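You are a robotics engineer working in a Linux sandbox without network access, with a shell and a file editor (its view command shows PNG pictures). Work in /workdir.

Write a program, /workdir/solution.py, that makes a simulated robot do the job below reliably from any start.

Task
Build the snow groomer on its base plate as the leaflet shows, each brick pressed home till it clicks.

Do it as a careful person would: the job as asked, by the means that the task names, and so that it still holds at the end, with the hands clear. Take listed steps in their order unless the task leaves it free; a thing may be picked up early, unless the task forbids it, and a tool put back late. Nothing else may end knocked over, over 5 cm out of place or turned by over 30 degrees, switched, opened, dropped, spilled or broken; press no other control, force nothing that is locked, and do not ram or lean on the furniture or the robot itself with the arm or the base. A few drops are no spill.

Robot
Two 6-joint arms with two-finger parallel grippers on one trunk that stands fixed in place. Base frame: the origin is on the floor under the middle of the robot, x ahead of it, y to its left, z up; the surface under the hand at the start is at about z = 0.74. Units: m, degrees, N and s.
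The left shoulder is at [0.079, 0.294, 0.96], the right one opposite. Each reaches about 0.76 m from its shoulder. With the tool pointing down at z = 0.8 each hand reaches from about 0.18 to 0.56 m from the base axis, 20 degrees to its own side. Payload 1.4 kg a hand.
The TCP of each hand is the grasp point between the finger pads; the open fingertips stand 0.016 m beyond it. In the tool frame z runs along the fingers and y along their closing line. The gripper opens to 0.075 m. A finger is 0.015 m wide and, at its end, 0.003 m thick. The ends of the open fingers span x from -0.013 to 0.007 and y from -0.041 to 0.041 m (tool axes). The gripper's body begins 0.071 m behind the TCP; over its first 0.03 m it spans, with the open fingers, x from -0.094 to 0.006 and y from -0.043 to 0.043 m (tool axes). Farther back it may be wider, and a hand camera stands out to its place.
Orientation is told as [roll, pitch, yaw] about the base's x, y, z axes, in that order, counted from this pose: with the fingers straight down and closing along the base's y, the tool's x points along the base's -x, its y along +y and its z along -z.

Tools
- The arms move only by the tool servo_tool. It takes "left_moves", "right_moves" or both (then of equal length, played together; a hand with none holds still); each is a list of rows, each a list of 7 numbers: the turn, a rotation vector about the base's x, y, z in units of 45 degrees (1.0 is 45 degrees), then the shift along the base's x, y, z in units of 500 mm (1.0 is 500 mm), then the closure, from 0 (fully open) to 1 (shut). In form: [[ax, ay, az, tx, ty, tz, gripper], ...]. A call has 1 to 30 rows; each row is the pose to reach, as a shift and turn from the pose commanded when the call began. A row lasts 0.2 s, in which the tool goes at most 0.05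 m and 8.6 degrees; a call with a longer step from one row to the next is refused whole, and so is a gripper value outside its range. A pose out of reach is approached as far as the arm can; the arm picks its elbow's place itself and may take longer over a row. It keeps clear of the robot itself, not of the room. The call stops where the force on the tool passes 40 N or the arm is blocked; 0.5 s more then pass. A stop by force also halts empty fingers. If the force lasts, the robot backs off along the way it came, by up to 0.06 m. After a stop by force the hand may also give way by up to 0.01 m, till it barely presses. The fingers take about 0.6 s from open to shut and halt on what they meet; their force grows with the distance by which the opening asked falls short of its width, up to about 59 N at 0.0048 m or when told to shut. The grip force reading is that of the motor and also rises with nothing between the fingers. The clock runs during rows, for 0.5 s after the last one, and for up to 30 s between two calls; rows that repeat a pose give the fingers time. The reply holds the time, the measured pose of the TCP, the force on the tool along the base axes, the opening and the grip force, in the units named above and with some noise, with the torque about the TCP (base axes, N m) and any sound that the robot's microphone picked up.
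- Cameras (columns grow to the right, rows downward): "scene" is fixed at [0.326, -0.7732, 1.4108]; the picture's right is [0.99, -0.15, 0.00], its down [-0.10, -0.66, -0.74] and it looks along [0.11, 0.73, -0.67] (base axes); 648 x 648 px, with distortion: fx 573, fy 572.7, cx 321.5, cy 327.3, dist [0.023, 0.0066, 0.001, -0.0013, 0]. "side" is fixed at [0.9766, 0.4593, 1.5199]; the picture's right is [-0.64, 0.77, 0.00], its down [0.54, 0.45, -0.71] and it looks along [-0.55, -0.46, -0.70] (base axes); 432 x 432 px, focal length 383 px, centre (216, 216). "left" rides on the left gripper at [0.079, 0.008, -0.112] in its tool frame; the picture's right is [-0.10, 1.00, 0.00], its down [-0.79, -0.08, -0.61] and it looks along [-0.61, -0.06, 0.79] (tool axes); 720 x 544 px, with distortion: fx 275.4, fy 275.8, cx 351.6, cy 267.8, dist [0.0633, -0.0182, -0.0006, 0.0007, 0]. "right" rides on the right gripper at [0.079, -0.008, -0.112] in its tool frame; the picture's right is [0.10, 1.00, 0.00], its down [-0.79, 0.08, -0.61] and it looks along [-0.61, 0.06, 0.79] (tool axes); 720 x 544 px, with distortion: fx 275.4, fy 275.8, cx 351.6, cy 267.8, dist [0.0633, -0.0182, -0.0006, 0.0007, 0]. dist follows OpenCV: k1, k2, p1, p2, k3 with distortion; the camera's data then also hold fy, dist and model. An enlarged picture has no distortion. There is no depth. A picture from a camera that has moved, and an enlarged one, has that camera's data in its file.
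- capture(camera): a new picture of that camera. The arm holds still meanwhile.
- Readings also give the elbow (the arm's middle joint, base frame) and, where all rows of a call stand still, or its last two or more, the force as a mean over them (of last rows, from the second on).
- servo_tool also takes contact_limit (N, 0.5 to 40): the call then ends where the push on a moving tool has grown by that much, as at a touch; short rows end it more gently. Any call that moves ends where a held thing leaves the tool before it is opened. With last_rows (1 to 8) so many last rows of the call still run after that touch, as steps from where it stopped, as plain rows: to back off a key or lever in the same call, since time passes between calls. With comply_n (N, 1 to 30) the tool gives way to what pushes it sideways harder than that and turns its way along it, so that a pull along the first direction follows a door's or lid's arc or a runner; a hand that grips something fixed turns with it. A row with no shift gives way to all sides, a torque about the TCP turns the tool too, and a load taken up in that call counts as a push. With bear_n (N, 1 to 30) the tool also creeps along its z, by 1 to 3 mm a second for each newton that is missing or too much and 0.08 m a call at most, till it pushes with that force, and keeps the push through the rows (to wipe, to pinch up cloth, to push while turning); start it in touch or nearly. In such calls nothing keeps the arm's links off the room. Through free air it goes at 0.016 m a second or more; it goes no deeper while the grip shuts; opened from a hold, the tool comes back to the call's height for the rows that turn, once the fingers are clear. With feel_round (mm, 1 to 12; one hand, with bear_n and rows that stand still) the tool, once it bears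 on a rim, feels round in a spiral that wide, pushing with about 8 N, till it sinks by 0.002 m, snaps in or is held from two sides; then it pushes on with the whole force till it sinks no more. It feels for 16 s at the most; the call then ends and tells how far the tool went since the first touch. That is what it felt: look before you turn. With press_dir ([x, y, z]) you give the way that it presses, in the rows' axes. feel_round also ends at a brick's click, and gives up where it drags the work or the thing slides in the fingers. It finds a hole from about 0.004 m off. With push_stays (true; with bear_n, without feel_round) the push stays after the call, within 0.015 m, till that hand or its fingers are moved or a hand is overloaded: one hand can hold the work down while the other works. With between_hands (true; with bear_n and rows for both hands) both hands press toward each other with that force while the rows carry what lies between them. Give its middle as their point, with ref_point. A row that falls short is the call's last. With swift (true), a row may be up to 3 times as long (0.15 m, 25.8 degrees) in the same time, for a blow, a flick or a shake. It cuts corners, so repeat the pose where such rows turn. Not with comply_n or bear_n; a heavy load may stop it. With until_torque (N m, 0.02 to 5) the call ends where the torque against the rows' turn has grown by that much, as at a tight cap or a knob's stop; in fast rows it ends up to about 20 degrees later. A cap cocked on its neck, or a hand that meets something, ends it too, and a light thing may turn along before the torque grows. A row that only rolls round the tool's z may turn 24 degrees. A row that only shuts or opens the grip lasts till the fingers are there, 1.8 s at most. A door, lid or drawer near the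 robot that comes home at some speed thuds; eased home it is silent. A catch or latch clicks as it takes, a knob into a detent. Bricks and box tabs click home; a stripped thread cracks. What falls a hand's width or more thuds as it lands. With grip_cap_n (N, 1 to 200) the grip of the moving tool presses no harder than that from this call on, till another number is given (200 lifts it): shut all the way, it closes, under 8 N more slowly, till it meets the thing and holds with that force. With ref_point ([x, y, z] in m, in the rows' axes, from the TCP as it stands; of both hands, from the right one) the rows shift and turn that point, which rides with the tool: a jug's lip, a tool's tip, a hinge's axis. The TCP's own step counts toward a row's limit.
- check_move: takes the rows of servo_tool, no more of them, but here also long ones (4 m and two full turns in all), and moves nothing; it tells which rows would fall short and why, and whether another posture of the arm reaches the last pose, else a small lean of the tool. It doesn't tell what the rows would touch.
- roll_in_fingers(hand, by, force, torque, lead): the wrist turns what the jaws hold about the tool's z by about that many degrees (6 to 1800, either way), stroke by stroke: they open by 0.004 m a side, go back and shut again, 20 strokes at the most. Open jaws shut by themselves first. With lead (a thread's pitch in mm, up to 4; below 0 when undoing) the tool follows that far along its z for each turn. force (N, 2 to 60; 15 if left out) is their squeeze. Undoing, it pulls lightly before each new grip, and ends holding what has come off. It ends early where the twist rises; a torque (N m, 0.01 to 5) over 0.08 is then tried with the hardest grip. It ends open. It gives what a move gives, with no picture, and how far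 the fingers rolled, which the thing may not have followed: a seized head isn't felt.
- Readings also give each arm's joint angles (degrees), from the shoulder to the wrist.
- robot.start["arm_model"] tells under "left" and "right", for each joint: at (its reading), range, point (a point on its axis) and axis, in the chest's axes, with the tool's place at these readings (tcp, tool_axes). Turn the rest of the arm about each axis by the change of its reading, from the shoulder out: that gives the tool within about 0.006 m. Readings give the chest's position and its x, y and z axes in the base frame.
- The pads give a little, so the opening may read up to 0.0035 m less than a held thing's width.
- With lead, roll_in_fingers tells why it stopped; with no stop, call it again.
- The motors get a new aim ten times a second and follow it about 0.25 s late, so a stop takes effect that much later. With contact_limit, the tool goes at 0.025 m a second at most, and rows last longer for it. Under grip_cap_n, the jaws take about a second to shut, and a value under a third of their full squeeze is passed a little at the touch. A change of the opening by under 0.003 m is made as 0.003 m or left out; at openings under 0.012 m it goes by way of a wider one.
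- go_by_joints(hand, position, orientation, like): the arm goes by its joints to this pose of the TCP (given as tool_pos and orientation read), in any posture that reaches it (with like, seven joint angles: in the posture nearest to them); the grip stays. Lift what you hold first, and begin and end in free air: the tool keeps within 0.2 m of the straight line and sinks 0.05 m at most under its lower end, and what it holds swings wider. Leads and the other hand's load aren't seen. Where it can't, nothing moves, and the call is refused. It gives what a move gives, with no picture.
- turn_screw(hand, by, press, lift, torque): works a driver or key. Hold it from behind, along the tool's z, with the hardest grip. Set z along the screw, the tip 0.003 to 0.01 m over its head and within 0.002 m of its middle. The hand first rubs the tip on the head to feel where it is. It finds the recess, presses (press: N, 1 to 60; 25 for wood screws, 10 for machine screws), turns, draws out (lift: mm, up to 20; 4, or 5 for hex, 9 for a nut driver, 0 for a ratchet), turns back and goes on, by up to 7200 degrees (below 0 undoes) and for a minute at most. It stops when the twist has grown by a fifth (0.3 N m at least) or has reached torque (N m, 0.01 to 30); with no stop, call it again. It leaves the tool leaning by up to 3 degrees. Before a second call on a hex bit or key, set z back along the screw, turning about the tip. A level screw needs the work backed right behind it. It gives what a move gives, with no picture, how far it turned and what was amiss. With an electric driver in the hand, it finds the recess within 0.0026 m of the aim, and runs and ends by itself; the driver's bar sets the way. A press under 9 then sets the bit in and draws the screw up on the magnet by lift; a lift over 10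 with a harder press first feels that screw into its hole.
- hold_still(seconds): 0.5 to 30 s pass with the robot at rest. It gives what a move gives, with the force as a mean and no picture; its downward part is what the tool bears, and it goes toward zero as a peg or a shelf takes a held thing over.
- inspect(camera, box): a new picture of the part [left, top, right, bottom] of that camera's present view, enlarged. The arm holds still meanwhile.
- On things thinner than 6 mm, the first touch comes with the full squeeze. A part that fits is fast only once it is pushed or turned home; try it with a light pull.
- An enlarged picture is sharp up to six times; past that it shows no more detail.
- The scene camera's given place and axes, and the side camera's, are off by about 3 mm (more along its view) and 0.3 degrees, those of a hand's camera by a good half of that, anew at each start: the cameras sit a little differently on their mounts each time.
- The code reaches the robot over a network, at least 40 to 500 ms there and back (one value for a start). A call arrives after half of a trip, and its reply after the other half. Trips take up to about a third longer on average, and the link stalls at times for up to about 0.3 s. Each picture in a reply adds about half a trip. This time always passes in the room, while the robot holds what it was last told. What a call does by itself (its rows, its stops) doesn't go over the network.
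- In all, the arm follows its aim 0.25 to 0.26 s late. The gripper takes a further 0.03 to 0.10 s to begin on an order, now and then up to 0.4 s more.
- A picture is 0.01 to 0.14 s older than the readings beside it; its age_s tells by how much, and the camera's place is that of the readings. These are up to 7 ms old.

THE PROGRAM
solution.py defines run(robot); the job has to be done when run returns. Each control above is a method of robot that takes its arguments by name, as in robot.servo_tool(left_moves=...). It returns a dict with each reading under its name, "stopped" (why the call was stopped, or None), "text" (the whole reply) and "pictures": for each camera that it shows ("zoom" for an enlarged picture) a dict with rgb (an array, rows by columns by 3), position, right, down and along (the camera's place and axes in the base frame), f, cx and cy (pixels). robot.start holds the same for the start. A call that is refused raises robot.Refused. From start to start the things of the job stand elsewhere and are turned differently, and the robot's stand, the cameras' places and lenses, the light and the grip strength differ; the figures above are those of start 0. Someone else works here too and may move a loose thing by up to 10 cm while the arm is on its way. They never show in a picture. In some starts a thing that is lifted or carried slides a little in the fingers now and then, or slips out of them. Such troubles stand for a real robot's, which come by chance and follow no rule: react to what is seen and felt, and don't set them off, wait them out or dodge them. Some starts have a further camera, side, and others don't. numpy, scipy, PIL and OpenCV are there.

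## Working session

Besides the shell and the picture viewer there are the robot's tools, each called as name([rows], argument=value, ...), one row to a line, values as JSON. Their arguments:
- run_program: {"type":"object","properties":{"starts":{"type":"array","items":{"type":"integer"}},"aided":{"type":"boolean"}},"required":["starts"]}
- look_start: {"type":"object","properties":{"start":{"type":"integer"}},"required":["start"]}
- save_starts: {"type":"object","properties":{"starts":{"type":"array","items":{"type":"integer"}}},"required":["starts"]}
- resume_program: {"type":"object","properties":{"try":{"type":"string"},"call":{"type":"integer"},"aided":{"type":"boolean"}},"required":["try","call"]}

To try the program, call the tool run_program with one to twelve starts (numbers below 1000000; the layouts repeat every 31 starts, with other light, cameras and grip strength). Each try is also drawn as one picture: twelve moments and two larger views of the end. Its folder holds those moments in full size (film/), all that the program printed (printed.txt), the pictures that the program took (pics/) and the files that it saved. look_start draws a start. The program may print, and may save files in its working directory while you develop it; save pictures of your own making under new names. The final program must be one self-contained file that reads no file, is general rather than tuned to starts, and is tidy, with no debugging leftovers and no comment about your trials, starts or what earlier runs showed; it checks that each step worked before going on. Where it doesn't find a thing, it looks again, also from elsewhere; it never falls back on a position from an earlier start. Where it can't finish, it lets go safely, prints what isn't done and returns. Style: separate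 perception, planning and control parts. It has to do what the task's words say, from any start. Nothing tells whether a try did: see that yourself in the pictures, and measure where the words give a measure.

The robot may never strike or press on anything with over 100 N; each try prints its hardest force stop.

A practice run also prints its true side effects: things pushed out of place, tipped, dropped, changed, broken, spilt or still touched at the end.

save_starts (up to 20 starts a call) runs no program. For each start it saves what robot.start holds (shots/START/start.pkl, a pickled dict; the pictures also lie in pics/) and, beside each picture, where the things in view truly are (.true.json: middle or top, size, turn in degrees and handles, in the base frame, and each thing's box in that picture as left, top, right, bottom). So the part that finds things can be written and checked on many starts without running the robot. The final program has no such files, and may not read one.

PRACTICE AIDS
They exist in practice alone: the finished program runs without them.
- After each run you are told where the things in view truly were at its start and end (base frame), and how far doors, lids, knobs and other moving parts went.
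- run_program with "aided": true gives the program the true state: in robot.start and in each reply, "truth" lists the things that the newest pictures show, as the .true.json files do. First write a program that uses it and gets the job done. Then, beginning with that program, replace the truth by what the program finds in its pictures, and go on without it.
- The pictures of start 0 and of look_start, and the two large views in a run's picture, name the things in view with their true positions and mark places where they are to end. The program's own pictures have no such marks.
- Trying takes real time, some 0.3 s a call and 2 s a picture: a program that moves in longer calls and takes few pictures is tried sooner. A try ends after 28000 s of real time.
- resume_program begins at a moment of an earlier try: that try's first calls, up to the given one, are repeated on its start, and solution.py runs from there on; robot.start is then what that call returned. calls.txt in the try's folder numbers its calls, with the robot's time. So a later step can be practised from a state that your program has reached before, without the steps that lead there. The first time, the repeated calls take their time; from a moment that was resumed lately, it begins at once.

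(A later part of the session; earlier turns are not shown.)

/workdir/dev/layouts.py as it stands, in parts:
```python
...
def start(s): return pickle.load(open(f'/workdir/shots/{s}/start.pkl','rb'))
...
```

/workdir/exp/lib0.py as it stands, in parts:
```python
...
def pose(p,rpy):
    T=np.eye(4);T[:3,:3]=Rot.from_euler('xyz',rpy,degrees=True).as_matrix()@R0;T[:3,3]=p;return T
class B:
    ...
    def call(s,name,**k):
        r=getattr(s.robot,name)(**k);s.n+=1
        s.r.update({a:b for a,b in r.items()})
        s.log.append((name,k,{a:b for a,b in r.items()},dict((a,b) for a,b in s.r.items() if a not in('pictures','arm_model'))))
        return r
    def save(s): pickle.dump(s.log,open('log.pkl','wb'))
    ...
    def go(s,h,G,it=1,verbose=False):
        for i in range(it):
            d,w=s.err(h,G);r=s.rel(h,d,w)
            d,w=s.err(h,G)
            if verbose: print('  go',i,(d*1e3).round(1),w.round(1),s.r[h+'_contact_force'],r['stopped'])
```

View /workdir/view/a.png

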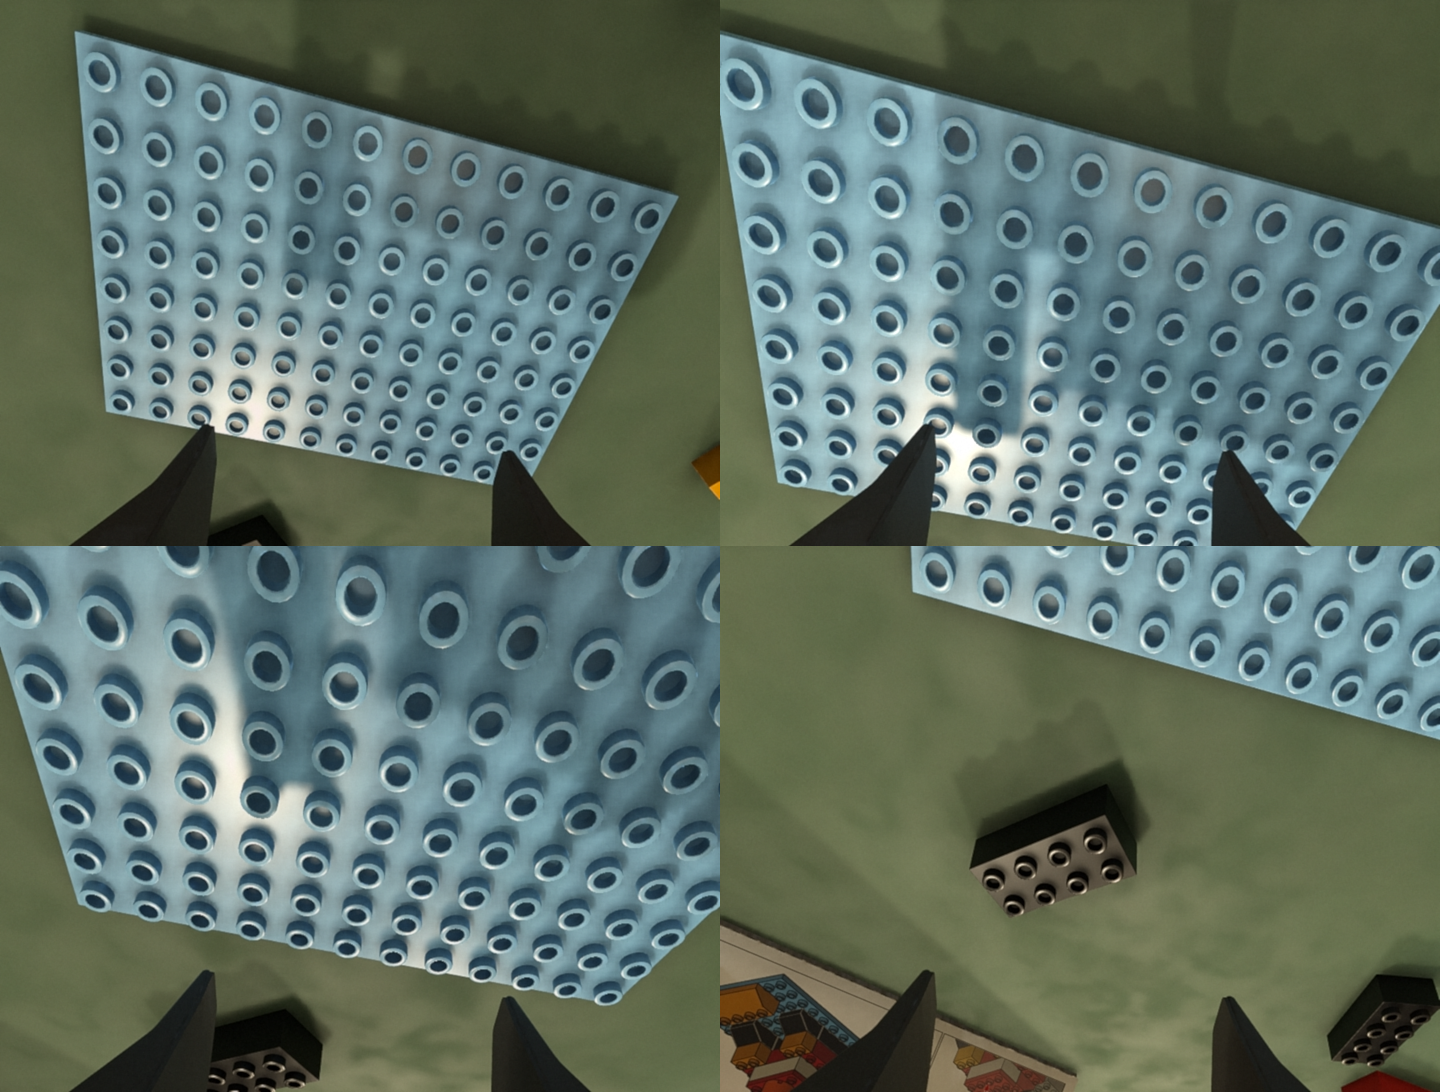

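```bash
cd /workdir; cat > exp/fit0.py <<'E'
import numpy as np,cv2,pickle,sys
from scipy.spatial.transform import Rotation as Rot
from scipy.optimize import least_squares
from scipy.ndimage import map_coordinates
log=pickle.load(open('runs/007_start3/log.pkl','rb'))
Z=[(l[2]['pictures']['zoom'],l[3]) for l in log if l[0]=='inspect']
def camT(p):
    T=np.eye(4);U,_,V=np.linalg.svd(np.c_[p['right'],p['down'],p['along']]);T[:3,:3]=U@V;T[:3,3]=p['position'];return T
def se(x):
    T=np.eye(4);T[:3,:3]=Rot.from_rotvec(x[3:6]).as_matrix();T[:3,3]=x[:3];return T
def proj(p,C,P):
    q=P@C[:3,:3].T+C[:3,3];return q[:,:2]/q[:,2:]*p['f']+[p['cx'],p['cy']]
G=np.array([[(i-5.5)*.016,(j-3.5)*.016,0] for i in range(12) for j in range(8)])
a=np.linspace(0,2*np.pi,16,endpoint=False);ring=np.c_[np.cos(a),np.sin(a),0*a];tang=np.c_[-np.sin(a),np.cos(a),0*a]
def samples(ro,ri,hs,eye):
    P=[];T=[];K=[]
    for k,(r,z) in enumerate([(ro,hs),(ri,hs),(ro,0)]):
        p=(G[:,None]+ring*r+[0,0,z]).reshape(-1,3);t=np.tile(tang,(96,1));n=np.tile(ring,(96,1))
        ok=np.ones(len(p),bool)
        if k==2:
            v=eye-p;ok=(v*n).sum(1)/v[:,2]>.3
        P.append(p[ok]);T.append(t[ok]);K.append(np.full(ok.sum(),k))
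    for s in(-1,1):
        x=np.linspace(-.094,.094,60);P.append(np.c_[x,0*x+s*.064,0*x]);T.append(np.tile([1.,0,0],(60,1)));K.append(np.full(60,3))
        x=np.linspace(-.062,.062,40);P.append(np.c_[0*x+s*.096,x,0*x]);T.append(np.tile([0,1.,0],(40,1)));K.append(np.full(40,3))
    return np.vstack(P),np.vstack(T),np.concatenate(K)
def field(p,s):
    L=np.log(p['rgb'].astype(np.float32)+12);L=cv2.GaussianBlur(L,(0,0),.8)
    gx=cv2.Sobel(L,-1,1,0)/8;gy=cv2.Sobel(L,-1,0,1)/8
    A=(gx*gx-gy*gy).sum(2);B=2*(gx*gy).sum(2);m=(gx*gx+gy*gy).sum(2)
    w=1/(m+.03**2)
    return [cv2.GaussianBlur(x*w,(0,0),s) for x in(A,B)],L
from scipy.optimize import minimize
W=se(np.r_[.432,-.115,.7464,0,0,np.radians(111)])
out=[]
for n,(p,r) in enumerate(Z):
    C=np.linalg.inv(camT(p))@W if n==0 else np.linalg.inv(camT(p))@out[0][1]
    (A,B),L=field(p,2.5)
    P,T,K=samples(.0048,.0033,.0042,np.linalg.inv(C)[:3,3])
    def score(C,sub=slice(None)):
        u=proj(p,C,P[sub]);t=proj(p,C,P[sub]+T[sub]*1e-4)-u;t/=np.linalg.norm(t,axis=1)[:,None]
        co=[u[:,1],u[:,0]];w=np.where(K[sub]==3,6,1)
        return ((map_coordinates(A,co,order=1)*(t[:,1]**2-t[:,0]**2)-map_coordinates(B,co,order=1)*2*t[:,0]*t[:,1])*w).mean()
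    c=[(score(C@se([x,y,0,0,0,w]),slice(0,None,3)),x,y,w) for x in np.arange(-.02,.021,.002) for y in np.arange(-.02,.021,.002) for w in np.radians([-4,-2,0,2,4])]
    c.sort(reverse=True);best=None
    for s,x,y,w in c[:5]:
        C1=C@se([x,y,0,0,0,w]);sc=np.r_[[.001]*3,[.02]*3]
        o=minimize(lambda v:-score(C1@se(v*sc)),np.zeros(6),method='Powell',options=dict(xtol=.05,ftol=1e-3))
        if best is None or o.fun<best[0]:best=(o.fun,C1@se(o.x*sc))
    C=best[1];dims=np.array([.0048,.0033,.0042])
    for rng in (3,2,2,1.5):
        eye=np.linalg.inv(C)[:3,3];P,T,K=samples(*dims,eye)
        u=proj(p,C,P);t=proj(p,C,P+T*1e-4)-u;t/=np.linalg.norm(t,axis=1)[:,None];N=np.c_[-t[:,1],t[:,0]]
        s=np.arange(-rng-.5,rng+.51,.25);q=(u[:,None]+N[:,None]*s[None,:,None]).astype(np.float32)
        pr=cv2.remap(L,q[...,0],q[...,1],cv2.INTER_CUBIC);g=np.linalg.norm(pr[:,4:]-pr[:,:-4],axis=2);k=g.argmax(1);d=s[2:-2][k]
        ok=(k>0)&(k<g.shape[1]-1)&(g.max(1)>.04)&(u>3).all(1)&(u<[716,542]).all(1)
        cen=G[np.argmin(np.linalg.norm(P[:,None,:2]-G[None,:,:2],axis=2),1)];rad=P-cen;rad[:,2]=0;rad/=np.linalg.norm(rad,axis=1)[:,None]
        def res(v):
            PP=P+rad*((K==0)|(K==2))[:,None]*v[6]+rad*(K==1)[:,None]*v[7]+np.outer(K<2,[0,0,v[8]])
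            return (((proj(p,C@se(v),PP)-u)*N).sum(1)-d)[ok]
        o=least_squares(res,np.zeros(9),loss='soft_l1',f_scale=.3,x_scale=1e-3);C=C@se(o.x);dims=dims+o.x[6:]
    Wn=camT(p)@C;out.append((C,Wn,p,r))
    E=Wn@np.linalg.inv(W);tcp=np.array(r['right_tool_pos'])
    print(n,'sc %.2f'%-best[0],ok.sum(),'med %.2f'%np.median(abs(o.fun)),(dims*1e3).round(2),'plate',((Wn[:3,3]-W[:3,3])*1e3).round(1),'rot',Rot.from_matrix(E[:3,:3]).as_rotvec(degrees=True).round(2),'tcp err',((E[:3,:3]@tcp+E[:3,3]-tcp)*1e3).round(1),r['right_joint angles'])
    im=cv2.resize(p['rgb'][:,:,::-1],None,fx=2,fy=2)
    for x in proj(p,C,P):cv2.circle(im,tuple(np.round(x*2+.5).astype(int)),1,(0,0,255),-1)
    cv2.imwrite(f'view/f{n}.png',im)
pickle.dump(out,open('exp/fit0.pkl','wb'))
E
time python3 exp/fit0.py
```

```text
0 sc 0.76 3423 med 0.25 [4.61 2.85 4.21] plate [-4.4 -4.7  0. ] rot [-0.97  2.71 -1.83] tcp err [ 0.5 -3.  -0.1] [26.4, 46.8, 0.0, 68.6, 64.6, 90.0, 0.3]
1 sc 0.65 3167 med 0.25 [4.63 2.87 4.25] plate [-1.5 -4.3  0.4] rot [-0.88  2.65 -1.95] tcp err [ 1.  -3.5  0.3] [26.3, 50.5, 0.0, 73.5, 56.0, 90.0, 0.2]
2 sc 0.53 2842 med 0.25 [4.63 2.88 4.22] plate [-1.  -2.8 -1.8] rot [-0.06  2.89 -1.98] tcp err [ 1.6 -3.8 -3.3] [24.6, 38.1, 0.0, 96.0, 26.0, 89.3, -1.4]
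3 sc 0.62 3038 med 0.25 [4.63 2.87 4.22] plate [-2.  -4.2 -0.7] rot [-0.66  2.82 -2.01] tcp err [ 1.2 -3.5 -0.8] [21.8, 45.3, 0.0, 80.6, 54.1, 89.9, 51.9]
4 sc 0.57 2787 med 0.25 [4.62 2.88 4.2 ] plate [-2.  -4.6 -2.2] rot [-0.64  2.64 -1.92] tcp err [ 1.  -3.9 -2.2] [20.5, 38.3, 0.0, 92.9, 48.6, 90.0, 95.6]
5 sc 0.61 2952 med 0.25 [4.63 2.87 4.23] plate [-2.6 -4.5 -0.2] rot [-1.13  2.54 -1.8 ] tcp err [ 0.2 -3.2 -0.2] [30.4, 47.0, 0.0, 77.9, 55.4, 90.0, -39.7]
6 sc 0.57 2865 med 0.25 [4.61 2.89 4.2 ] plate [-3.1 -5.8 -1.5] rot [-1.29  2.38 -1.81] tcp err [-0.5 -4.4 -1.5] [32.5, 39.7, 0.0, 90.7, 49.7, 89.9, -87.7]
7 sc 0.71 3314 med 0.25 [4.63 2.87 4.24] plate [-2.  -5.1 -0.3] rot [-0.89  2.82 -2.16] tcp err [ 1.1 -4.2 -0.4] [26.3, 49.7, 0.0, 72.6, 57.9, 90.2, 0.5]
8 sc 0.18 683 med 0.24 [4.63 2.89 4.38] plate [-4.  -0.1  2. ] rot [ 0.05  3.15 -1.93] tcp err [ 2.5 -3.6 -3.7] [21.2, 47.8, 0.0, 62.3, 50.2, 88.1, -4.7]
9 sc 0.35 1574 med 0.24 [4.63 2.83 4.16] plate [-3.1 -7.   0. ] rot [-1.57  3.03 -1.86] tcp err [ 0.1 -3.5  3.1] [24.1, 51.6, 0.0, 69.4, 74.4, 90.5, -2.0]
10 sc 0.66 3218 med 0.25 [4.63 2.86 4.19] plate [-2.9 -2.6  1. ] rot [-0.75  3.19 -1.85] tcp err [ 0.7 -1.8  0.9] [22.1, 50.3, 0.0, 72.5, 58.0, 78.1, -4.0]
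11 sc 0.66 3163 med 0.25 [4.63 2.86 4.23] plate [-0.8 -6.1  0.2] rot [-1.05  2.16 -2.05] tcp err [ 1.6 -5.   0.2] [30.7, 50.1, 0.0, 72.7, 58.0, 102.0, 4.7]
real	0m13.206s
user	0m15.388s
sys	0m0.188s
```

```bash
cd /workdir
cat exp/lib0.py > solution.py; cat >> solution.py <<'E'
def run(robot):
    b=B(robot);h='right'
    S=robot.start['pictures']['scene']
    b.go('left',pose([.25,.5,.98],[0,0,0]))
    def zoom(P,half):
        q=np.array([S['right'],S['down'],S['along']])@(P-S['position']);u=q[:2]/q[2]*S['f']+[S['cx'],S['cy']];w=half/q[2]*S['f']
        b.call('inspect',camera='scene',box=[int(u[0]-w),int(u[1]-w),int(u[0]+w),int(u[1]+w)])
    for g,rpy in [(0,(-42,0,0)),(1,(-42,0,0)),(.57,(0,42,-90)),(1,(0,42,-90))]:
        b.grip[h]=g
        b.go(h,pose([.42,-.30,.90],rpy),2,True)
        T=b.T(h);print(b.r['right_opening'],b.r['right_joint angles'])
        zoom(T[:3,3]-T[:3,2]*.03,.06);zoom(T[:3,3]-T[:3,2]*.1,.17)
        b.call('inspect',camera=h,box=[261,170,441,306])
    b.save()
E
```

```text
(no output)
```

run_program(starts=[0])

```text
start 0: the program ran to its end; ended at 19 s after 21 calls; force stops 0; side effects: none; picture: runs/008_start0/film.png
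truly, at the start (base frame, m): light blue base plate middle [0.548, -0.017, 0.745], turned -160.0 degrees; yellow two-by-four sloped brick middle [0.418, -0.206, 0.752], turned -99.0 degrees; grey two-by-four brick middle [0.662, 0.224, 0.752], turned -75.0 degrees; black two-by-two sloped brick middle [0.595, -0.186, 0.752], turned 104.0 degrees; black two-by-two sloped brick middle [0.329, -0.179, 0.752], turned -136.0 degrees; black two-by-four brick middle [0.372, -0.014, 0.752], turned 128.0 degrees; black two-by-four brick middle [0.42, 0.339, 0.752], turned -141.0 degrees; red two-by-six brick middle [0.565, 0.374, 0.752], turned 102.0 degrees; yellow one-by-two brick middle [0.467, 0.149, 0.752], turned 80.0 degrees; yellow one-by-two brick middle [0.336, 0.224, 0.752], turned 127.0 degrees; red two-by-six brick middle [0.392, -0.409, 0.752], turned -18.0 degrees; white two-by-four brick middle [0.395, 0.426, 0.752], turned -97.0 degrees; red two-by-four sloped brick middle [0.383, -0.266, 0.752], turned 92.0 degrees; red two-by-four building plate middle [0.3, -0.263, 0.745], turned 109.0 degrees; orange round brick middle [0.399, 0.185, 0.752], turned 67.0 degrees; grey round brick middle [0.479, 0.46, 0.752], turned -79.0 degrees
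truly, at the end (base frame, m): light blue base plate middle [0.548, -0.017, 0.745], turned -160.0 degrees; yellow two-by-four sloped brick middle [0.418, -0.206, 0.752], turned -99.0 degrees; grey two-by-four brick middle [0.662, 0.224, 0.752], turned -75.0 degrees; black two-by-two sloped brick middle [0.595, -0.186, 0.752], turned 104.0 degrees; black two-by-two sloped brick middle [0.329, -0.179, 0.752], turned -136.0 degrees; black two-by-four brick middle [0.372, -0.014, 0.752], turned 128.0 degrees; black two-by-four brick middle [0.42, 0.339, 0.752], turned -141.0 degrees; red two-by-six brick middle [0.565, 0.374, 0.752], turned 102.0 degrees; yellow one-by-two brick middle [0.467, 0.149, 0.752], turned 80.0 degrees; yellow one-by-two brick middle [0.336, 0.224, 0.752], turned 127.0 degrees; red two-by-six brick middle [0.392, -0.409, 0.752], turned -18.0 degrees; white two-by-four brick middle [0.395, 0.426, 0.752], turned -97.0 degrees; red two-by-four sloped brick middle [0.383, -0.266, 0.752], turned 92.0 degrees; red two-by-four building plate middle [0.3, -0.263, 0.745], turned 109.0 degrees; orange round brick middle [0.399, 0.185, 0.752], turned 67.0 degrees; grey round brick middle [0.479, 0.46, 0.752], turned -79.0 degrees
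  go 0 [ 1.5  0.  -1.6] [-0.4 -0.2  0.4] [-4.0, -1.7, -0.1] None
  go 1 [-0.5  0.1  0.5] [-0.2  0.2  0.1] [-0.8, -1.8, -0.3] None
0.0749 [15.3, 40.7, 0.0, 77.9, 74.6, 130.1, 20.3]
  go 0 [ 0.3 -0.4  0.9] [-0.   0.  -0.3] [1.1, 0.7, -0.3] None
  go 1 [-1.1 -0.4  0.1] [-0.   0.  -0.2] [1.5, -0.4, 0.1] None
0.0 [15.4, 40.9, 0.0, 77.5, 74.9, 130.2, 20.2]
  go 0 [-0.2  2.   0.1] [ 47.1  -0.2 -70. ] [-3.0, -0.9, 0.0] None
  go 1 [1.7 1.5 3.5] [ 43.1   0.1 -64.1] [2.5, 0.3, -0.4] None
0.032 [2.4, 46.4, 0.0, 63.0, 87.5, 104.2, 35.4]
  go 0 [ 0.7 -1.2 -1. ] [ 0.2 -0.3  0. ] [3.1, -2.5, -0.7] None
  go 1 [ 0.1  0.7 -0.4] [ 0.1 -0.   0.4] [1.0, -0.1, 0.4] None
0.0 [-21.9, 37.5, 0.0, 90.8, 70.0, 51.6, 62.1]
```

```bash
cd /workdir; cat > exp/fing.py <<'E'
import pickle,numpy as np,cv2,sys
sys.path.insert(0,'exp');from lib0 import *
log=pickle.load(open('runs/008_start0/log.pkl','rb'))
Z=[(l[2]['pictures']['zoom'],l[3]) for l in log if l[0]=='inspect']
def rect(k,ax,off,xr,zr,s,step):
    p,r=Z[k];T=pose(r['right_tool_pos'],r['right_orientation'])
    X,Zz=np.meshgrid(np.arange(*xr,1/s),np.arange(*zr,1/s));P=np.zeros(X.shape+(3,));P[...,ax]=X;P[...,2]=Zz;P[...,1-ax]=off
    W=P/1e3@T[:3,:3].T+T[:3,3];q=(W-p['position'])@np.array([p['right'],p['down'],p['along']]).T
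    im=cv2.remap(p['rgb'][:,:,::-1],(q[...,0]/q[...,2]*p['f']+p['cx']).astype('f4'),(q[...,1]/q[...,2]*p['f']+p['cy']).astype('f4'),cv2.INTER_CUBIC)
    im=(255*(im/255.)**.55).astype(np.uint8)
    for x in range(xr[0],xr[1],step):
        cv2.line(im,(int((x-xr[0])*s),0),(int((x-xr[0])*s),2000),(0,255,255) if x==0 else (255,150,0),1);cv2.putText(im,str(x),(int((x-xr[0])*s),12),0,.4,(0,0,255))
    for z in range(zr[0],zr[1],step):
        cv2.line(im,(0,int((z-zr[0])*s)),(2000,int((z-zr[0])*s)),(0,255,255) if z==0 else (255,150,0),1);cv2.putText(im,str(z),(0,int((z-zr[0])*s)),0,.4,(0,0,255))
    return im
cv2.imwrite('view/a.png',np.vstack([np.hstack([rect(3,0,0,(-70,50),(-80,30),6,10),rect(6,1,0,(-60,60),(-80,30),6,10)]),np.hstack([rect(4,0,0,(-180,180),(-260,40),2,20),rect(7,1,0,(-180,180),(-260,40),2,20)])]))
E
python3 exp/fing.py
```

```text
(no output)
```

View /workdir/view/a.png

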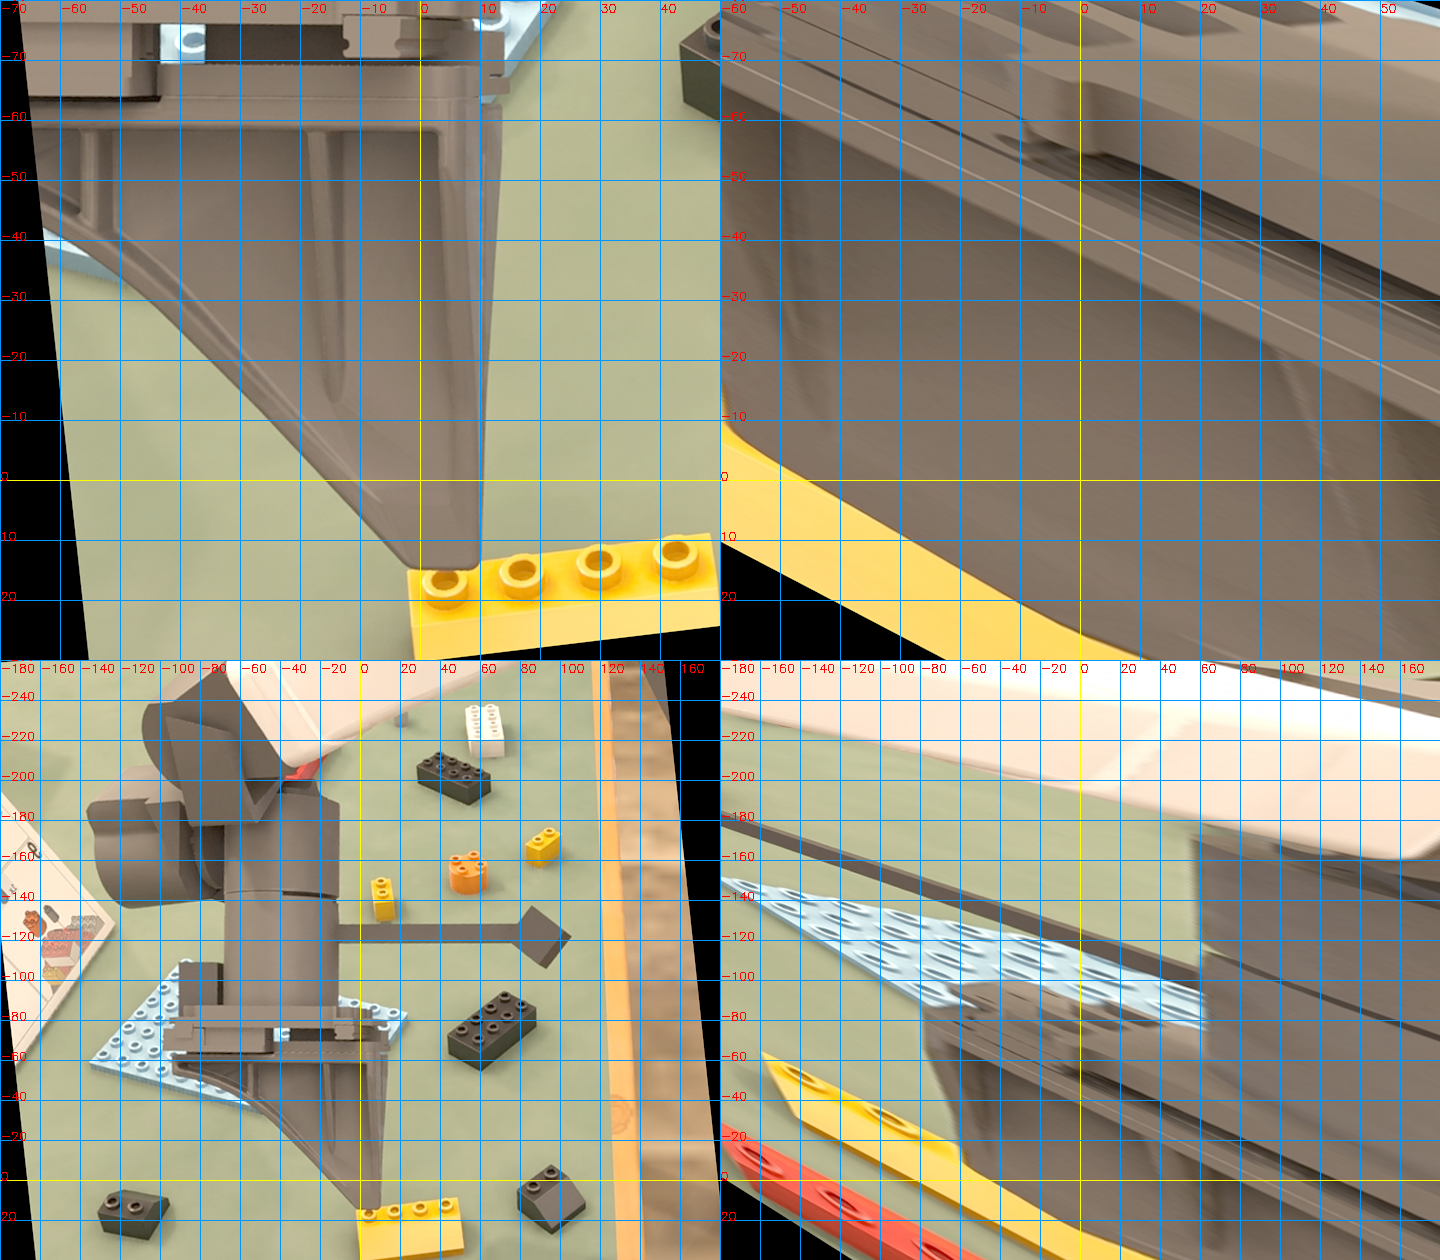

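```bash
cd /workdir; cat >> exp/fing.py <<'E'
a=rect(9,1,0,(-60,60),(-80,30),6,10);b=np.vstack([cv2.resize(Z[k][0]['rgb'][:,:,::-1],(436,330)) for k in (8,11)])
cv2.imwrite('view/a.png',np.hstack([a,b]))
for l in log:
    if l[0]=='servo_tool': print(len(list(l[1].values())[0]),[x for x in l[2]['text'].split('\n') if not x.startswith(('left_','right_','chest'))])
E
python3 exp/fing.py
```

```text
9 ['time_s: 2.5', "left joints allow a turn about the tool's z of: [70.0, -170.0]"]
9 ['time_s: 5.0', "right joints allow a turn about the tool's z of: [100.0, -140.0]"]
1 ['time_s: 6.0', "right joints allow a turn about the tool's z of: [100.0, -140.0]"]
1 ['time_s: 8.0', "right joints allow a turn about the tool's z of: [100.0, -140.0]"]
1 ['time_s: 8.9', "right joints allow a turn about the tool's z of: [100.0, -140.0]"]
16 ['time_s: 11.7', 'right hand out of reach, approached as far as the arm can: row 5 (row 5: joint 4 at its end (1 is at the shoulder); short by 0.001 m and 3.0 degrees)', "right joints allow a turn about the tool's z of: [80.0, -160.0]"]
12 ['time_s: 12.9', 'right hand out of reach, approached as far as the arm can: row 2 (row 2: joint 4 at its end (1 is at the shoulder); short by 0.002 m and 7.0 degrees)', "right joints allow a turn about the tool's z of: [80.0, -160.0]"]
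11 ['time_s: 17.0', "right joints allow a turn about the tool's z of: [50.0, -190.0]"]
1 ['time_s: 17.9', "right joints allow a turn about the tool's z of: [50.0, -190.0]"]
```

View /workdir/view/a.png

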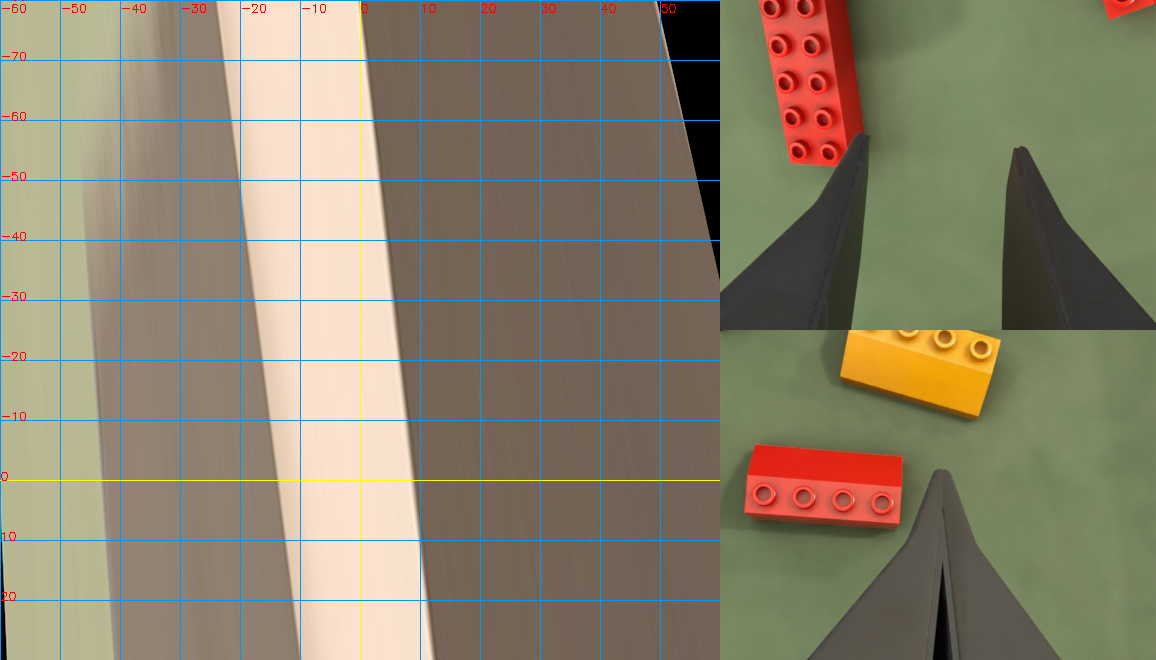

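```bash
cd /workdir
cat > src/a_geometry.py <<'E'
"""Builds the snow groomer of the leaflet on its base plate."""
import itertools
from dataclasses import dataclass, field

import cv2
import numpy as np
from scipy.optimize import least_squares, linear_sum_assignment
from scipy.spatial.transform import Rotation

# ======================================================================================
# Geometry
# ======================================================================================

UP = np.array([0.0, 0.0, 1.0])
TOOL_DOWN = np.diag([-1.0, 1.0, -1.0])


def unit(v):
    return v / np.maximum(np.linalg.norm(v, axis=-1, keepdims=True), 1e-12)


def wrap(angle, period=2 * np.pi):
    return (angle + period / 2) % period - period / 2


def frame(position=(0, 0, 0), rotation=None):
    pose = np.eye(4)
    pose[:3, 3] = position
    if rotation is not None:
        pose[:3, :3] = rotation
    return pose


def turn(vector):
    return cv2.Rodrigues(np.asarray(vector, float))[0]


def rotvec(rotation):
    return Rotation.from_matrix(rotation[:3, :3]).as_rotvec()


def twist(v):
    """The pose with shift v[:3] and rotation vector v[3:6]."""
    return frame(v[:3], turn(v[3:6]))


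def untwist(pose):
    return np.r_[pose[:3, 3], rotvec(pose)]


def upright(x, y, z, yaw):
    return frame((x, y, z), turn(UP * yaw))


def yaw_of(pose):
    return np.arctan2(pose[1, 0] - pose[0, 1], pose[0, 0] + pose[1, 1])


def tilt_of(pose):
    return np.arccos(np.clip(pose[2, 2], -1, 1))


def inv(pose):
    return frame(-pose[:3, :3].T @ pose[:3, 3], pose[:3, :3].T)


def apply(pose, points):
    return np.asarray(points) @ pose[:3, :3].T + pose[:3, 3]


def shifted(pose, shift):
    return frame(pose[:3, 3] + shift, pose[:3, :3])


def gap(a, b):
    """Distance and angle between two poses."""
    return np.linalg.norm(a[:3, 3] - b[:3, 3]), np.linalg.norm(rotvec(a[:3, :3] @ b[:3, :3].T))


class Kinematics:
    """One arm's joints, from the arm model in the start readings. Angles are in radians."""

    def __init__(self, model, chest):
        used = [i for i, axis in enumerate(model["axis"]) if np.any(axis)]
        self.used = used
        self.at = np.radians(model["at"])[used]
        self.low, self.high = np.radians(model["range"])[used].T
        self.points = np.array(model["point"])[used] + chest
        self.axes = unit(np.array(model["axis"], float)[used])
        left, _, right = np.linalg.svd(np.array(model["tool_axes"]).T)
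        self.tool = frame(np.array(model["tcp"]) + chest, left @ right)
        base, shoulder, elbow, wrist, roll = self.points[:5]
        self.base = base[:2]
        self.shoulder = np.array([np.linalg.norm(shoulder[:2] - base[:2]), shoulder[2]])
        self.upper, self.fore = np.linalg.norm(elbow - shoulder), np.linalg.norm(wrist - elbow)
        centre = roll + self.axes[4] * ((wrist - roll) @ self.axes[4])
        self.drop = np.linalg.norm(centre - wrist)
        self.centre = apply(inv(self.tool), centre)
        self.signs = np.array([self.axes[0, 2], 1, 1, 1,
                               np.sign(self.axes[4, :2] @ (shoulder - base)[:2]),
                               np.sign(self.axes[5] @ self.tool[:3, 2])])
        self.zero = np.zeros(6)
        self.zero = self.at - self.inverse(self.tool)

    def forward(self, q):
        pose = np.eye(4)
        for point, axis, angle in zip(self.points, self.axes, q - self.at):
            rotation = turn(axis * angle)
            pose = pose @ frame(point - rotation @ point, rotation)
        return pose @ self.tool

    def inverse(self, pose):
        """Joint angles (elbow up) for one pose or a stack of them; NaN where out of reach."""
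        x, z = pose[..., :3, 0], pose[..., :3, 2]
        centre = pose[..., :3, :3] @ self.centre + pose[..., :3, 3]
        out = centre[..., :2] - self.base
        azimuth = np.arctan2(out[..., 1], out[..., 0])
        radial = np.stack([np.cos(azimuth), np.sin(azimuth), 0 * azimuth], -1)
        normal = np.cross(UP, radial)
        pitch = np.arctan2((z * radial).sum(-1), z[..., 2]) % (2 * np.pi)
        roll = np.arcsin(np.clip((z * normal).sum(-1), -1, 1))
        back = unit(np.cross(normal, z))
        spin = np.arctan2((np.cross(back, x) * z).sum(-1), (back * x).sum(-1))
        r = np.linalg.norm(out, axis=-1) - self.drop * np.sin(pitch) - self.shoulder[0]
        h = centre[..., 2] - self.drop * np.cos(pitch) - self.shoulder[1]
        cosine = (r * r + h * h - self.upper ** 2 - self.fore ** 2) / (2 * self.upper * self.fore)
        bend = np.arccos(np.where(abs(cosine) <= 1, cosine, np.nan))
        lean = np.arctan2(r, h) - np.arctan2(self.fore * np.sin(bend), self.upper + self.fore * np.cos(bend))
        return np.stack([azimuth, lean, bend, pitch - lean - bend, roll, spin], -1) * self.signs + self.zero

    def margin(self, pose):
        """How far, in degrees, the pose is from a joint's end or a stretched elbow."""
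        q = self.inverse(pose)
        low = self.low.copy()
        low[2] = self.zero[2] + np.radians(16)
        return np.nan_to_num(np.degrees(np.minimum(q - low, self.high - q).min(-1)), nan=-90.0)
E
cat > exp/cal0.py <<'E'
import sys,pickle;sys.path.insert(0,'src');sys.path.insert(0,'exp')
from a_geometry import *
from lib0 import pose
st=pickle.load(open('shots/3/start.pkl','rb'))
for h in('left','right'):
    K=Kinematics(st['arm_model'][h],np.array(st['chest position']));print(np.degrees(K.zero).round(2),K.signs,K.centre,K.drop,K.upper,K.fore,K.shoulder)
    q=K.at+np.array([.3,.2,-.2,-.3,.4,-.9]);print(np.degrees(K.inverse(K.forward(q))-q).round(2))
D=pickle.load(open('exp/fit0.pkl','rb'))
def camT(p):
    T=np.eye(4);U,_,V=np.linalg.svd(np.c_[p['right'],p['down'],p['along']]);T[:3,:3]=U@V;T[:3,3]=p['position'];return T
obs=[]
for C,W,p,r in D:
    T=pose(r['right_tool_pos'],r['right_orientation']);q=np.radians(r['right_joint angles'])[K.used]
    print((untwist(inv(K.forward(q))@T)*[1e3,1e3,1e3,57,57,57]).round(1),(untwist(inv(T)@camT(p))*[1e3,1e3,1e3,57,57,57]).round(1))
    obs.append((C,camT(p),T,q))
def res(v,mode):
    out=[]
    for C,cam,T,q in obs:
        dq=v[:6].copy()
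        if mode>0:
            a2=q[1];a3=q[1]+q[2]-K.zero[2];a4=q[1]+q[2]+q[3]
            dq[1]+=v[15]*(np.sin(a2)+.6*np.sin(a3));dq[2]+=v[16]*np.sin(a3);dq[3]+=v[17]*np.sin(a4)
        tc=K.forward(q+dq)@inv(K.forward(q))@cam@twist(v[6:12])
        W=upright(.432+v[12],-.115+v[13],.7464,np.radians(111)+v[14])
        out.append(untwist(inv(W)@tc@C)*[1e3,1e3,1e3,57.3*3,57.3*3,57.3*3])
    return np.r_[np.ravel(out),v[:6]/.05*.3,v[6:9]/.002*.3,v[9:12]/.003*.3,v[12:14]/.0003*.3,v[14]/.005*.3,v[15:]/.02*.3]
for mode in(0,1):
    o=least_squares(res,np.zeros(18),args=(mode,),x_scale=1e-3);v=o.x
    print(np.degrees(v[:6]).round(2),(v[6:9]*1e3).round(2),np.degrees(v[9:12]).round(2),np.degrees(v[15:]).round(2));print((o.fun[:72].reshape(-1,6)/[1,1,1,3,3,3]).round(2))
E
python3 exp/cal0.py
```

```text
[ 1.000e-02 -1.000e-02  1.377e+01 -1.376e+01  9.000e+01  1.000e-02] [-1.  1.  1.  1.  1. -1.] [-4.40315323e-02  3.79797597e-05 -1.66300288e-01] 0.0740544243861314 0.26405791031514275 0.25222367057831824 [0.01995846 0.9599    ]
[ 0.01  0.02 -0.04  0.01  0.    0.  ]
[  0.     0.    13.76 -13.76  90.     0.  ] [ 1.  1.  1.  1. -1.  1.] [-4.39784075e-02 -3.11521630e-05 -1.66333658e-01] 0.07390395741642279 0.263963103482286 0.2522688645076914 [0.01995821 0.9599    ]
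[ 0.    0.01 -0.01  0.   -0.    0.  ]
[-0.2  0.4 -0.2 -0.  -0.1 -0. ] [  78.6   -7.2 -111.6  -30.3  -27.5   80.6]
[ 0.2  0.1  0.1 -0.   0.1 -0. ] [  78.8   -7.  -111.3  -30.3  -27.6   80.6]
[-0.2 -0.4  0.  -0.   0.  -0. ] [  78.8   -6.8 -111.6  -30.3  -27.6   80.7]
[-0.1 -0.1 -0.2  0.1  0.  -0. ] [  79.2   -7.1 -111.4  -30.4  -27.6   80.7]
[-0.2 -0.  -0.1  0.  -0.  -0. ] [  79.6   -7.4 -111.2  -30.3  -27.7   80.6]
[-0.1 -0.1 -0.7 -0.  -0.  -0. ] [  78.4   -7.6 -111.2  -30.4  -27.5   80.7]
[-0.2  0.1  0.  -0.  -0.  -0. ] [  78.4   -8.2 -111.5  -30.5  -27.5   80.7]
[ 0.1 -0.2 -0.1 -0.   0.  -0. ] [  78.3   -6.9 -111.   -30.2  -27.4   80.7]
[ 0.1  0.1 -0.   0.  -0.  -0. ] [  78.5   -7.3 -111.4  -30.3  -27.6   80.7]
[-0.  -0.   0.2 -0.1 -0.   0.1] [  78.4   -6.9 -111.6  -30.3  -27.5   80.7]
[-0.1  0.3  0.3  0.  -0.1 -0. ] [  78.4   -7.6 -111.5  -30.3  -27.4   80.7]
[-0.3  0.1  0.   0.1 -0.  -0.1] [  78.6   -6.9 -111.7  -30.4  -27.5   80.7]
[ 0.64 -1.44  3.   -4.19  0.3  -1.86] [ 1.3   0.74 -3.53] [-0.17 -0.03 -0.04] [0. 0. 0.]
[[ 0.58 -0.78 -0.37  0.07  0.04  0.14]
 [-0.03 -0.56  0.64 -0.02 -0.02  0.03]
 [-0.52  1.84 -0.32 -0.16 -0.19 -0.24]
 [ 0.83 -0.07 -0.18  0.15  0.06 -0.04]
 [ 0.9   0.39 -0.49  0.12  0.18  0.05]
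 [ 0.02 -0.19  0.39 -0.   -0.07  0.18]
 [-1.01  0.77  0.36  0.04 -0.01  0.17]
 [-0.61 -0.44 -0.22  0.14 -0.08 -0.18]
 [-0.24 -2.33 -0.47  0.07 -0.23 -0.18]
 [ 0.06  0.82  0.18  0.62  0.1   0.15]
 [ 0.84 -0.63  0.71  0.07 -0.17  0.06]
 [-0.76 -0.53  0.41 -0.03  0.15 -0.08]]
[ 0.63 -1.69  0.7  -4.27  0.28 -1.83] [ 1.24  0.2  -2.26] [-0.19 -0.05 -0.06] [-0.14  2.95  0.64]
[[ 0.47 -0.04 -0.9   0.12  0.05  0.14]
 [-0.06 -0.69  0.66 -0.09 -0.02  0.03]
 [-0.45  1.18  0.31 -0.2  -0.2  -0.24]
 [ 0.52 -0.09 -0.19  0.08  0.08 -0.04]
 [ 0.55  0.09 -0.28 -0.02  0.19  0.05]
 [ 0.23 -0.23  0.34 -0.09 -0.1   0.18]
 [-0.57  0.49  0.49 -0.12 -0.1   0.17]
 [-0.66 -0.37 -0.33  0.1  -0.08 -0.18]
 [-0.07 -0.43 -0.76  0.37 -0.23 -0.18]
 [ 0.04  0.4  -0.12  0.43  0.1   0.15]
 [ 1.16 -0.64  0.68  0.02 -0.17  0.05]
 [-1.15 -0.61  0.37 -0.1   0.15 -0.07]]
```

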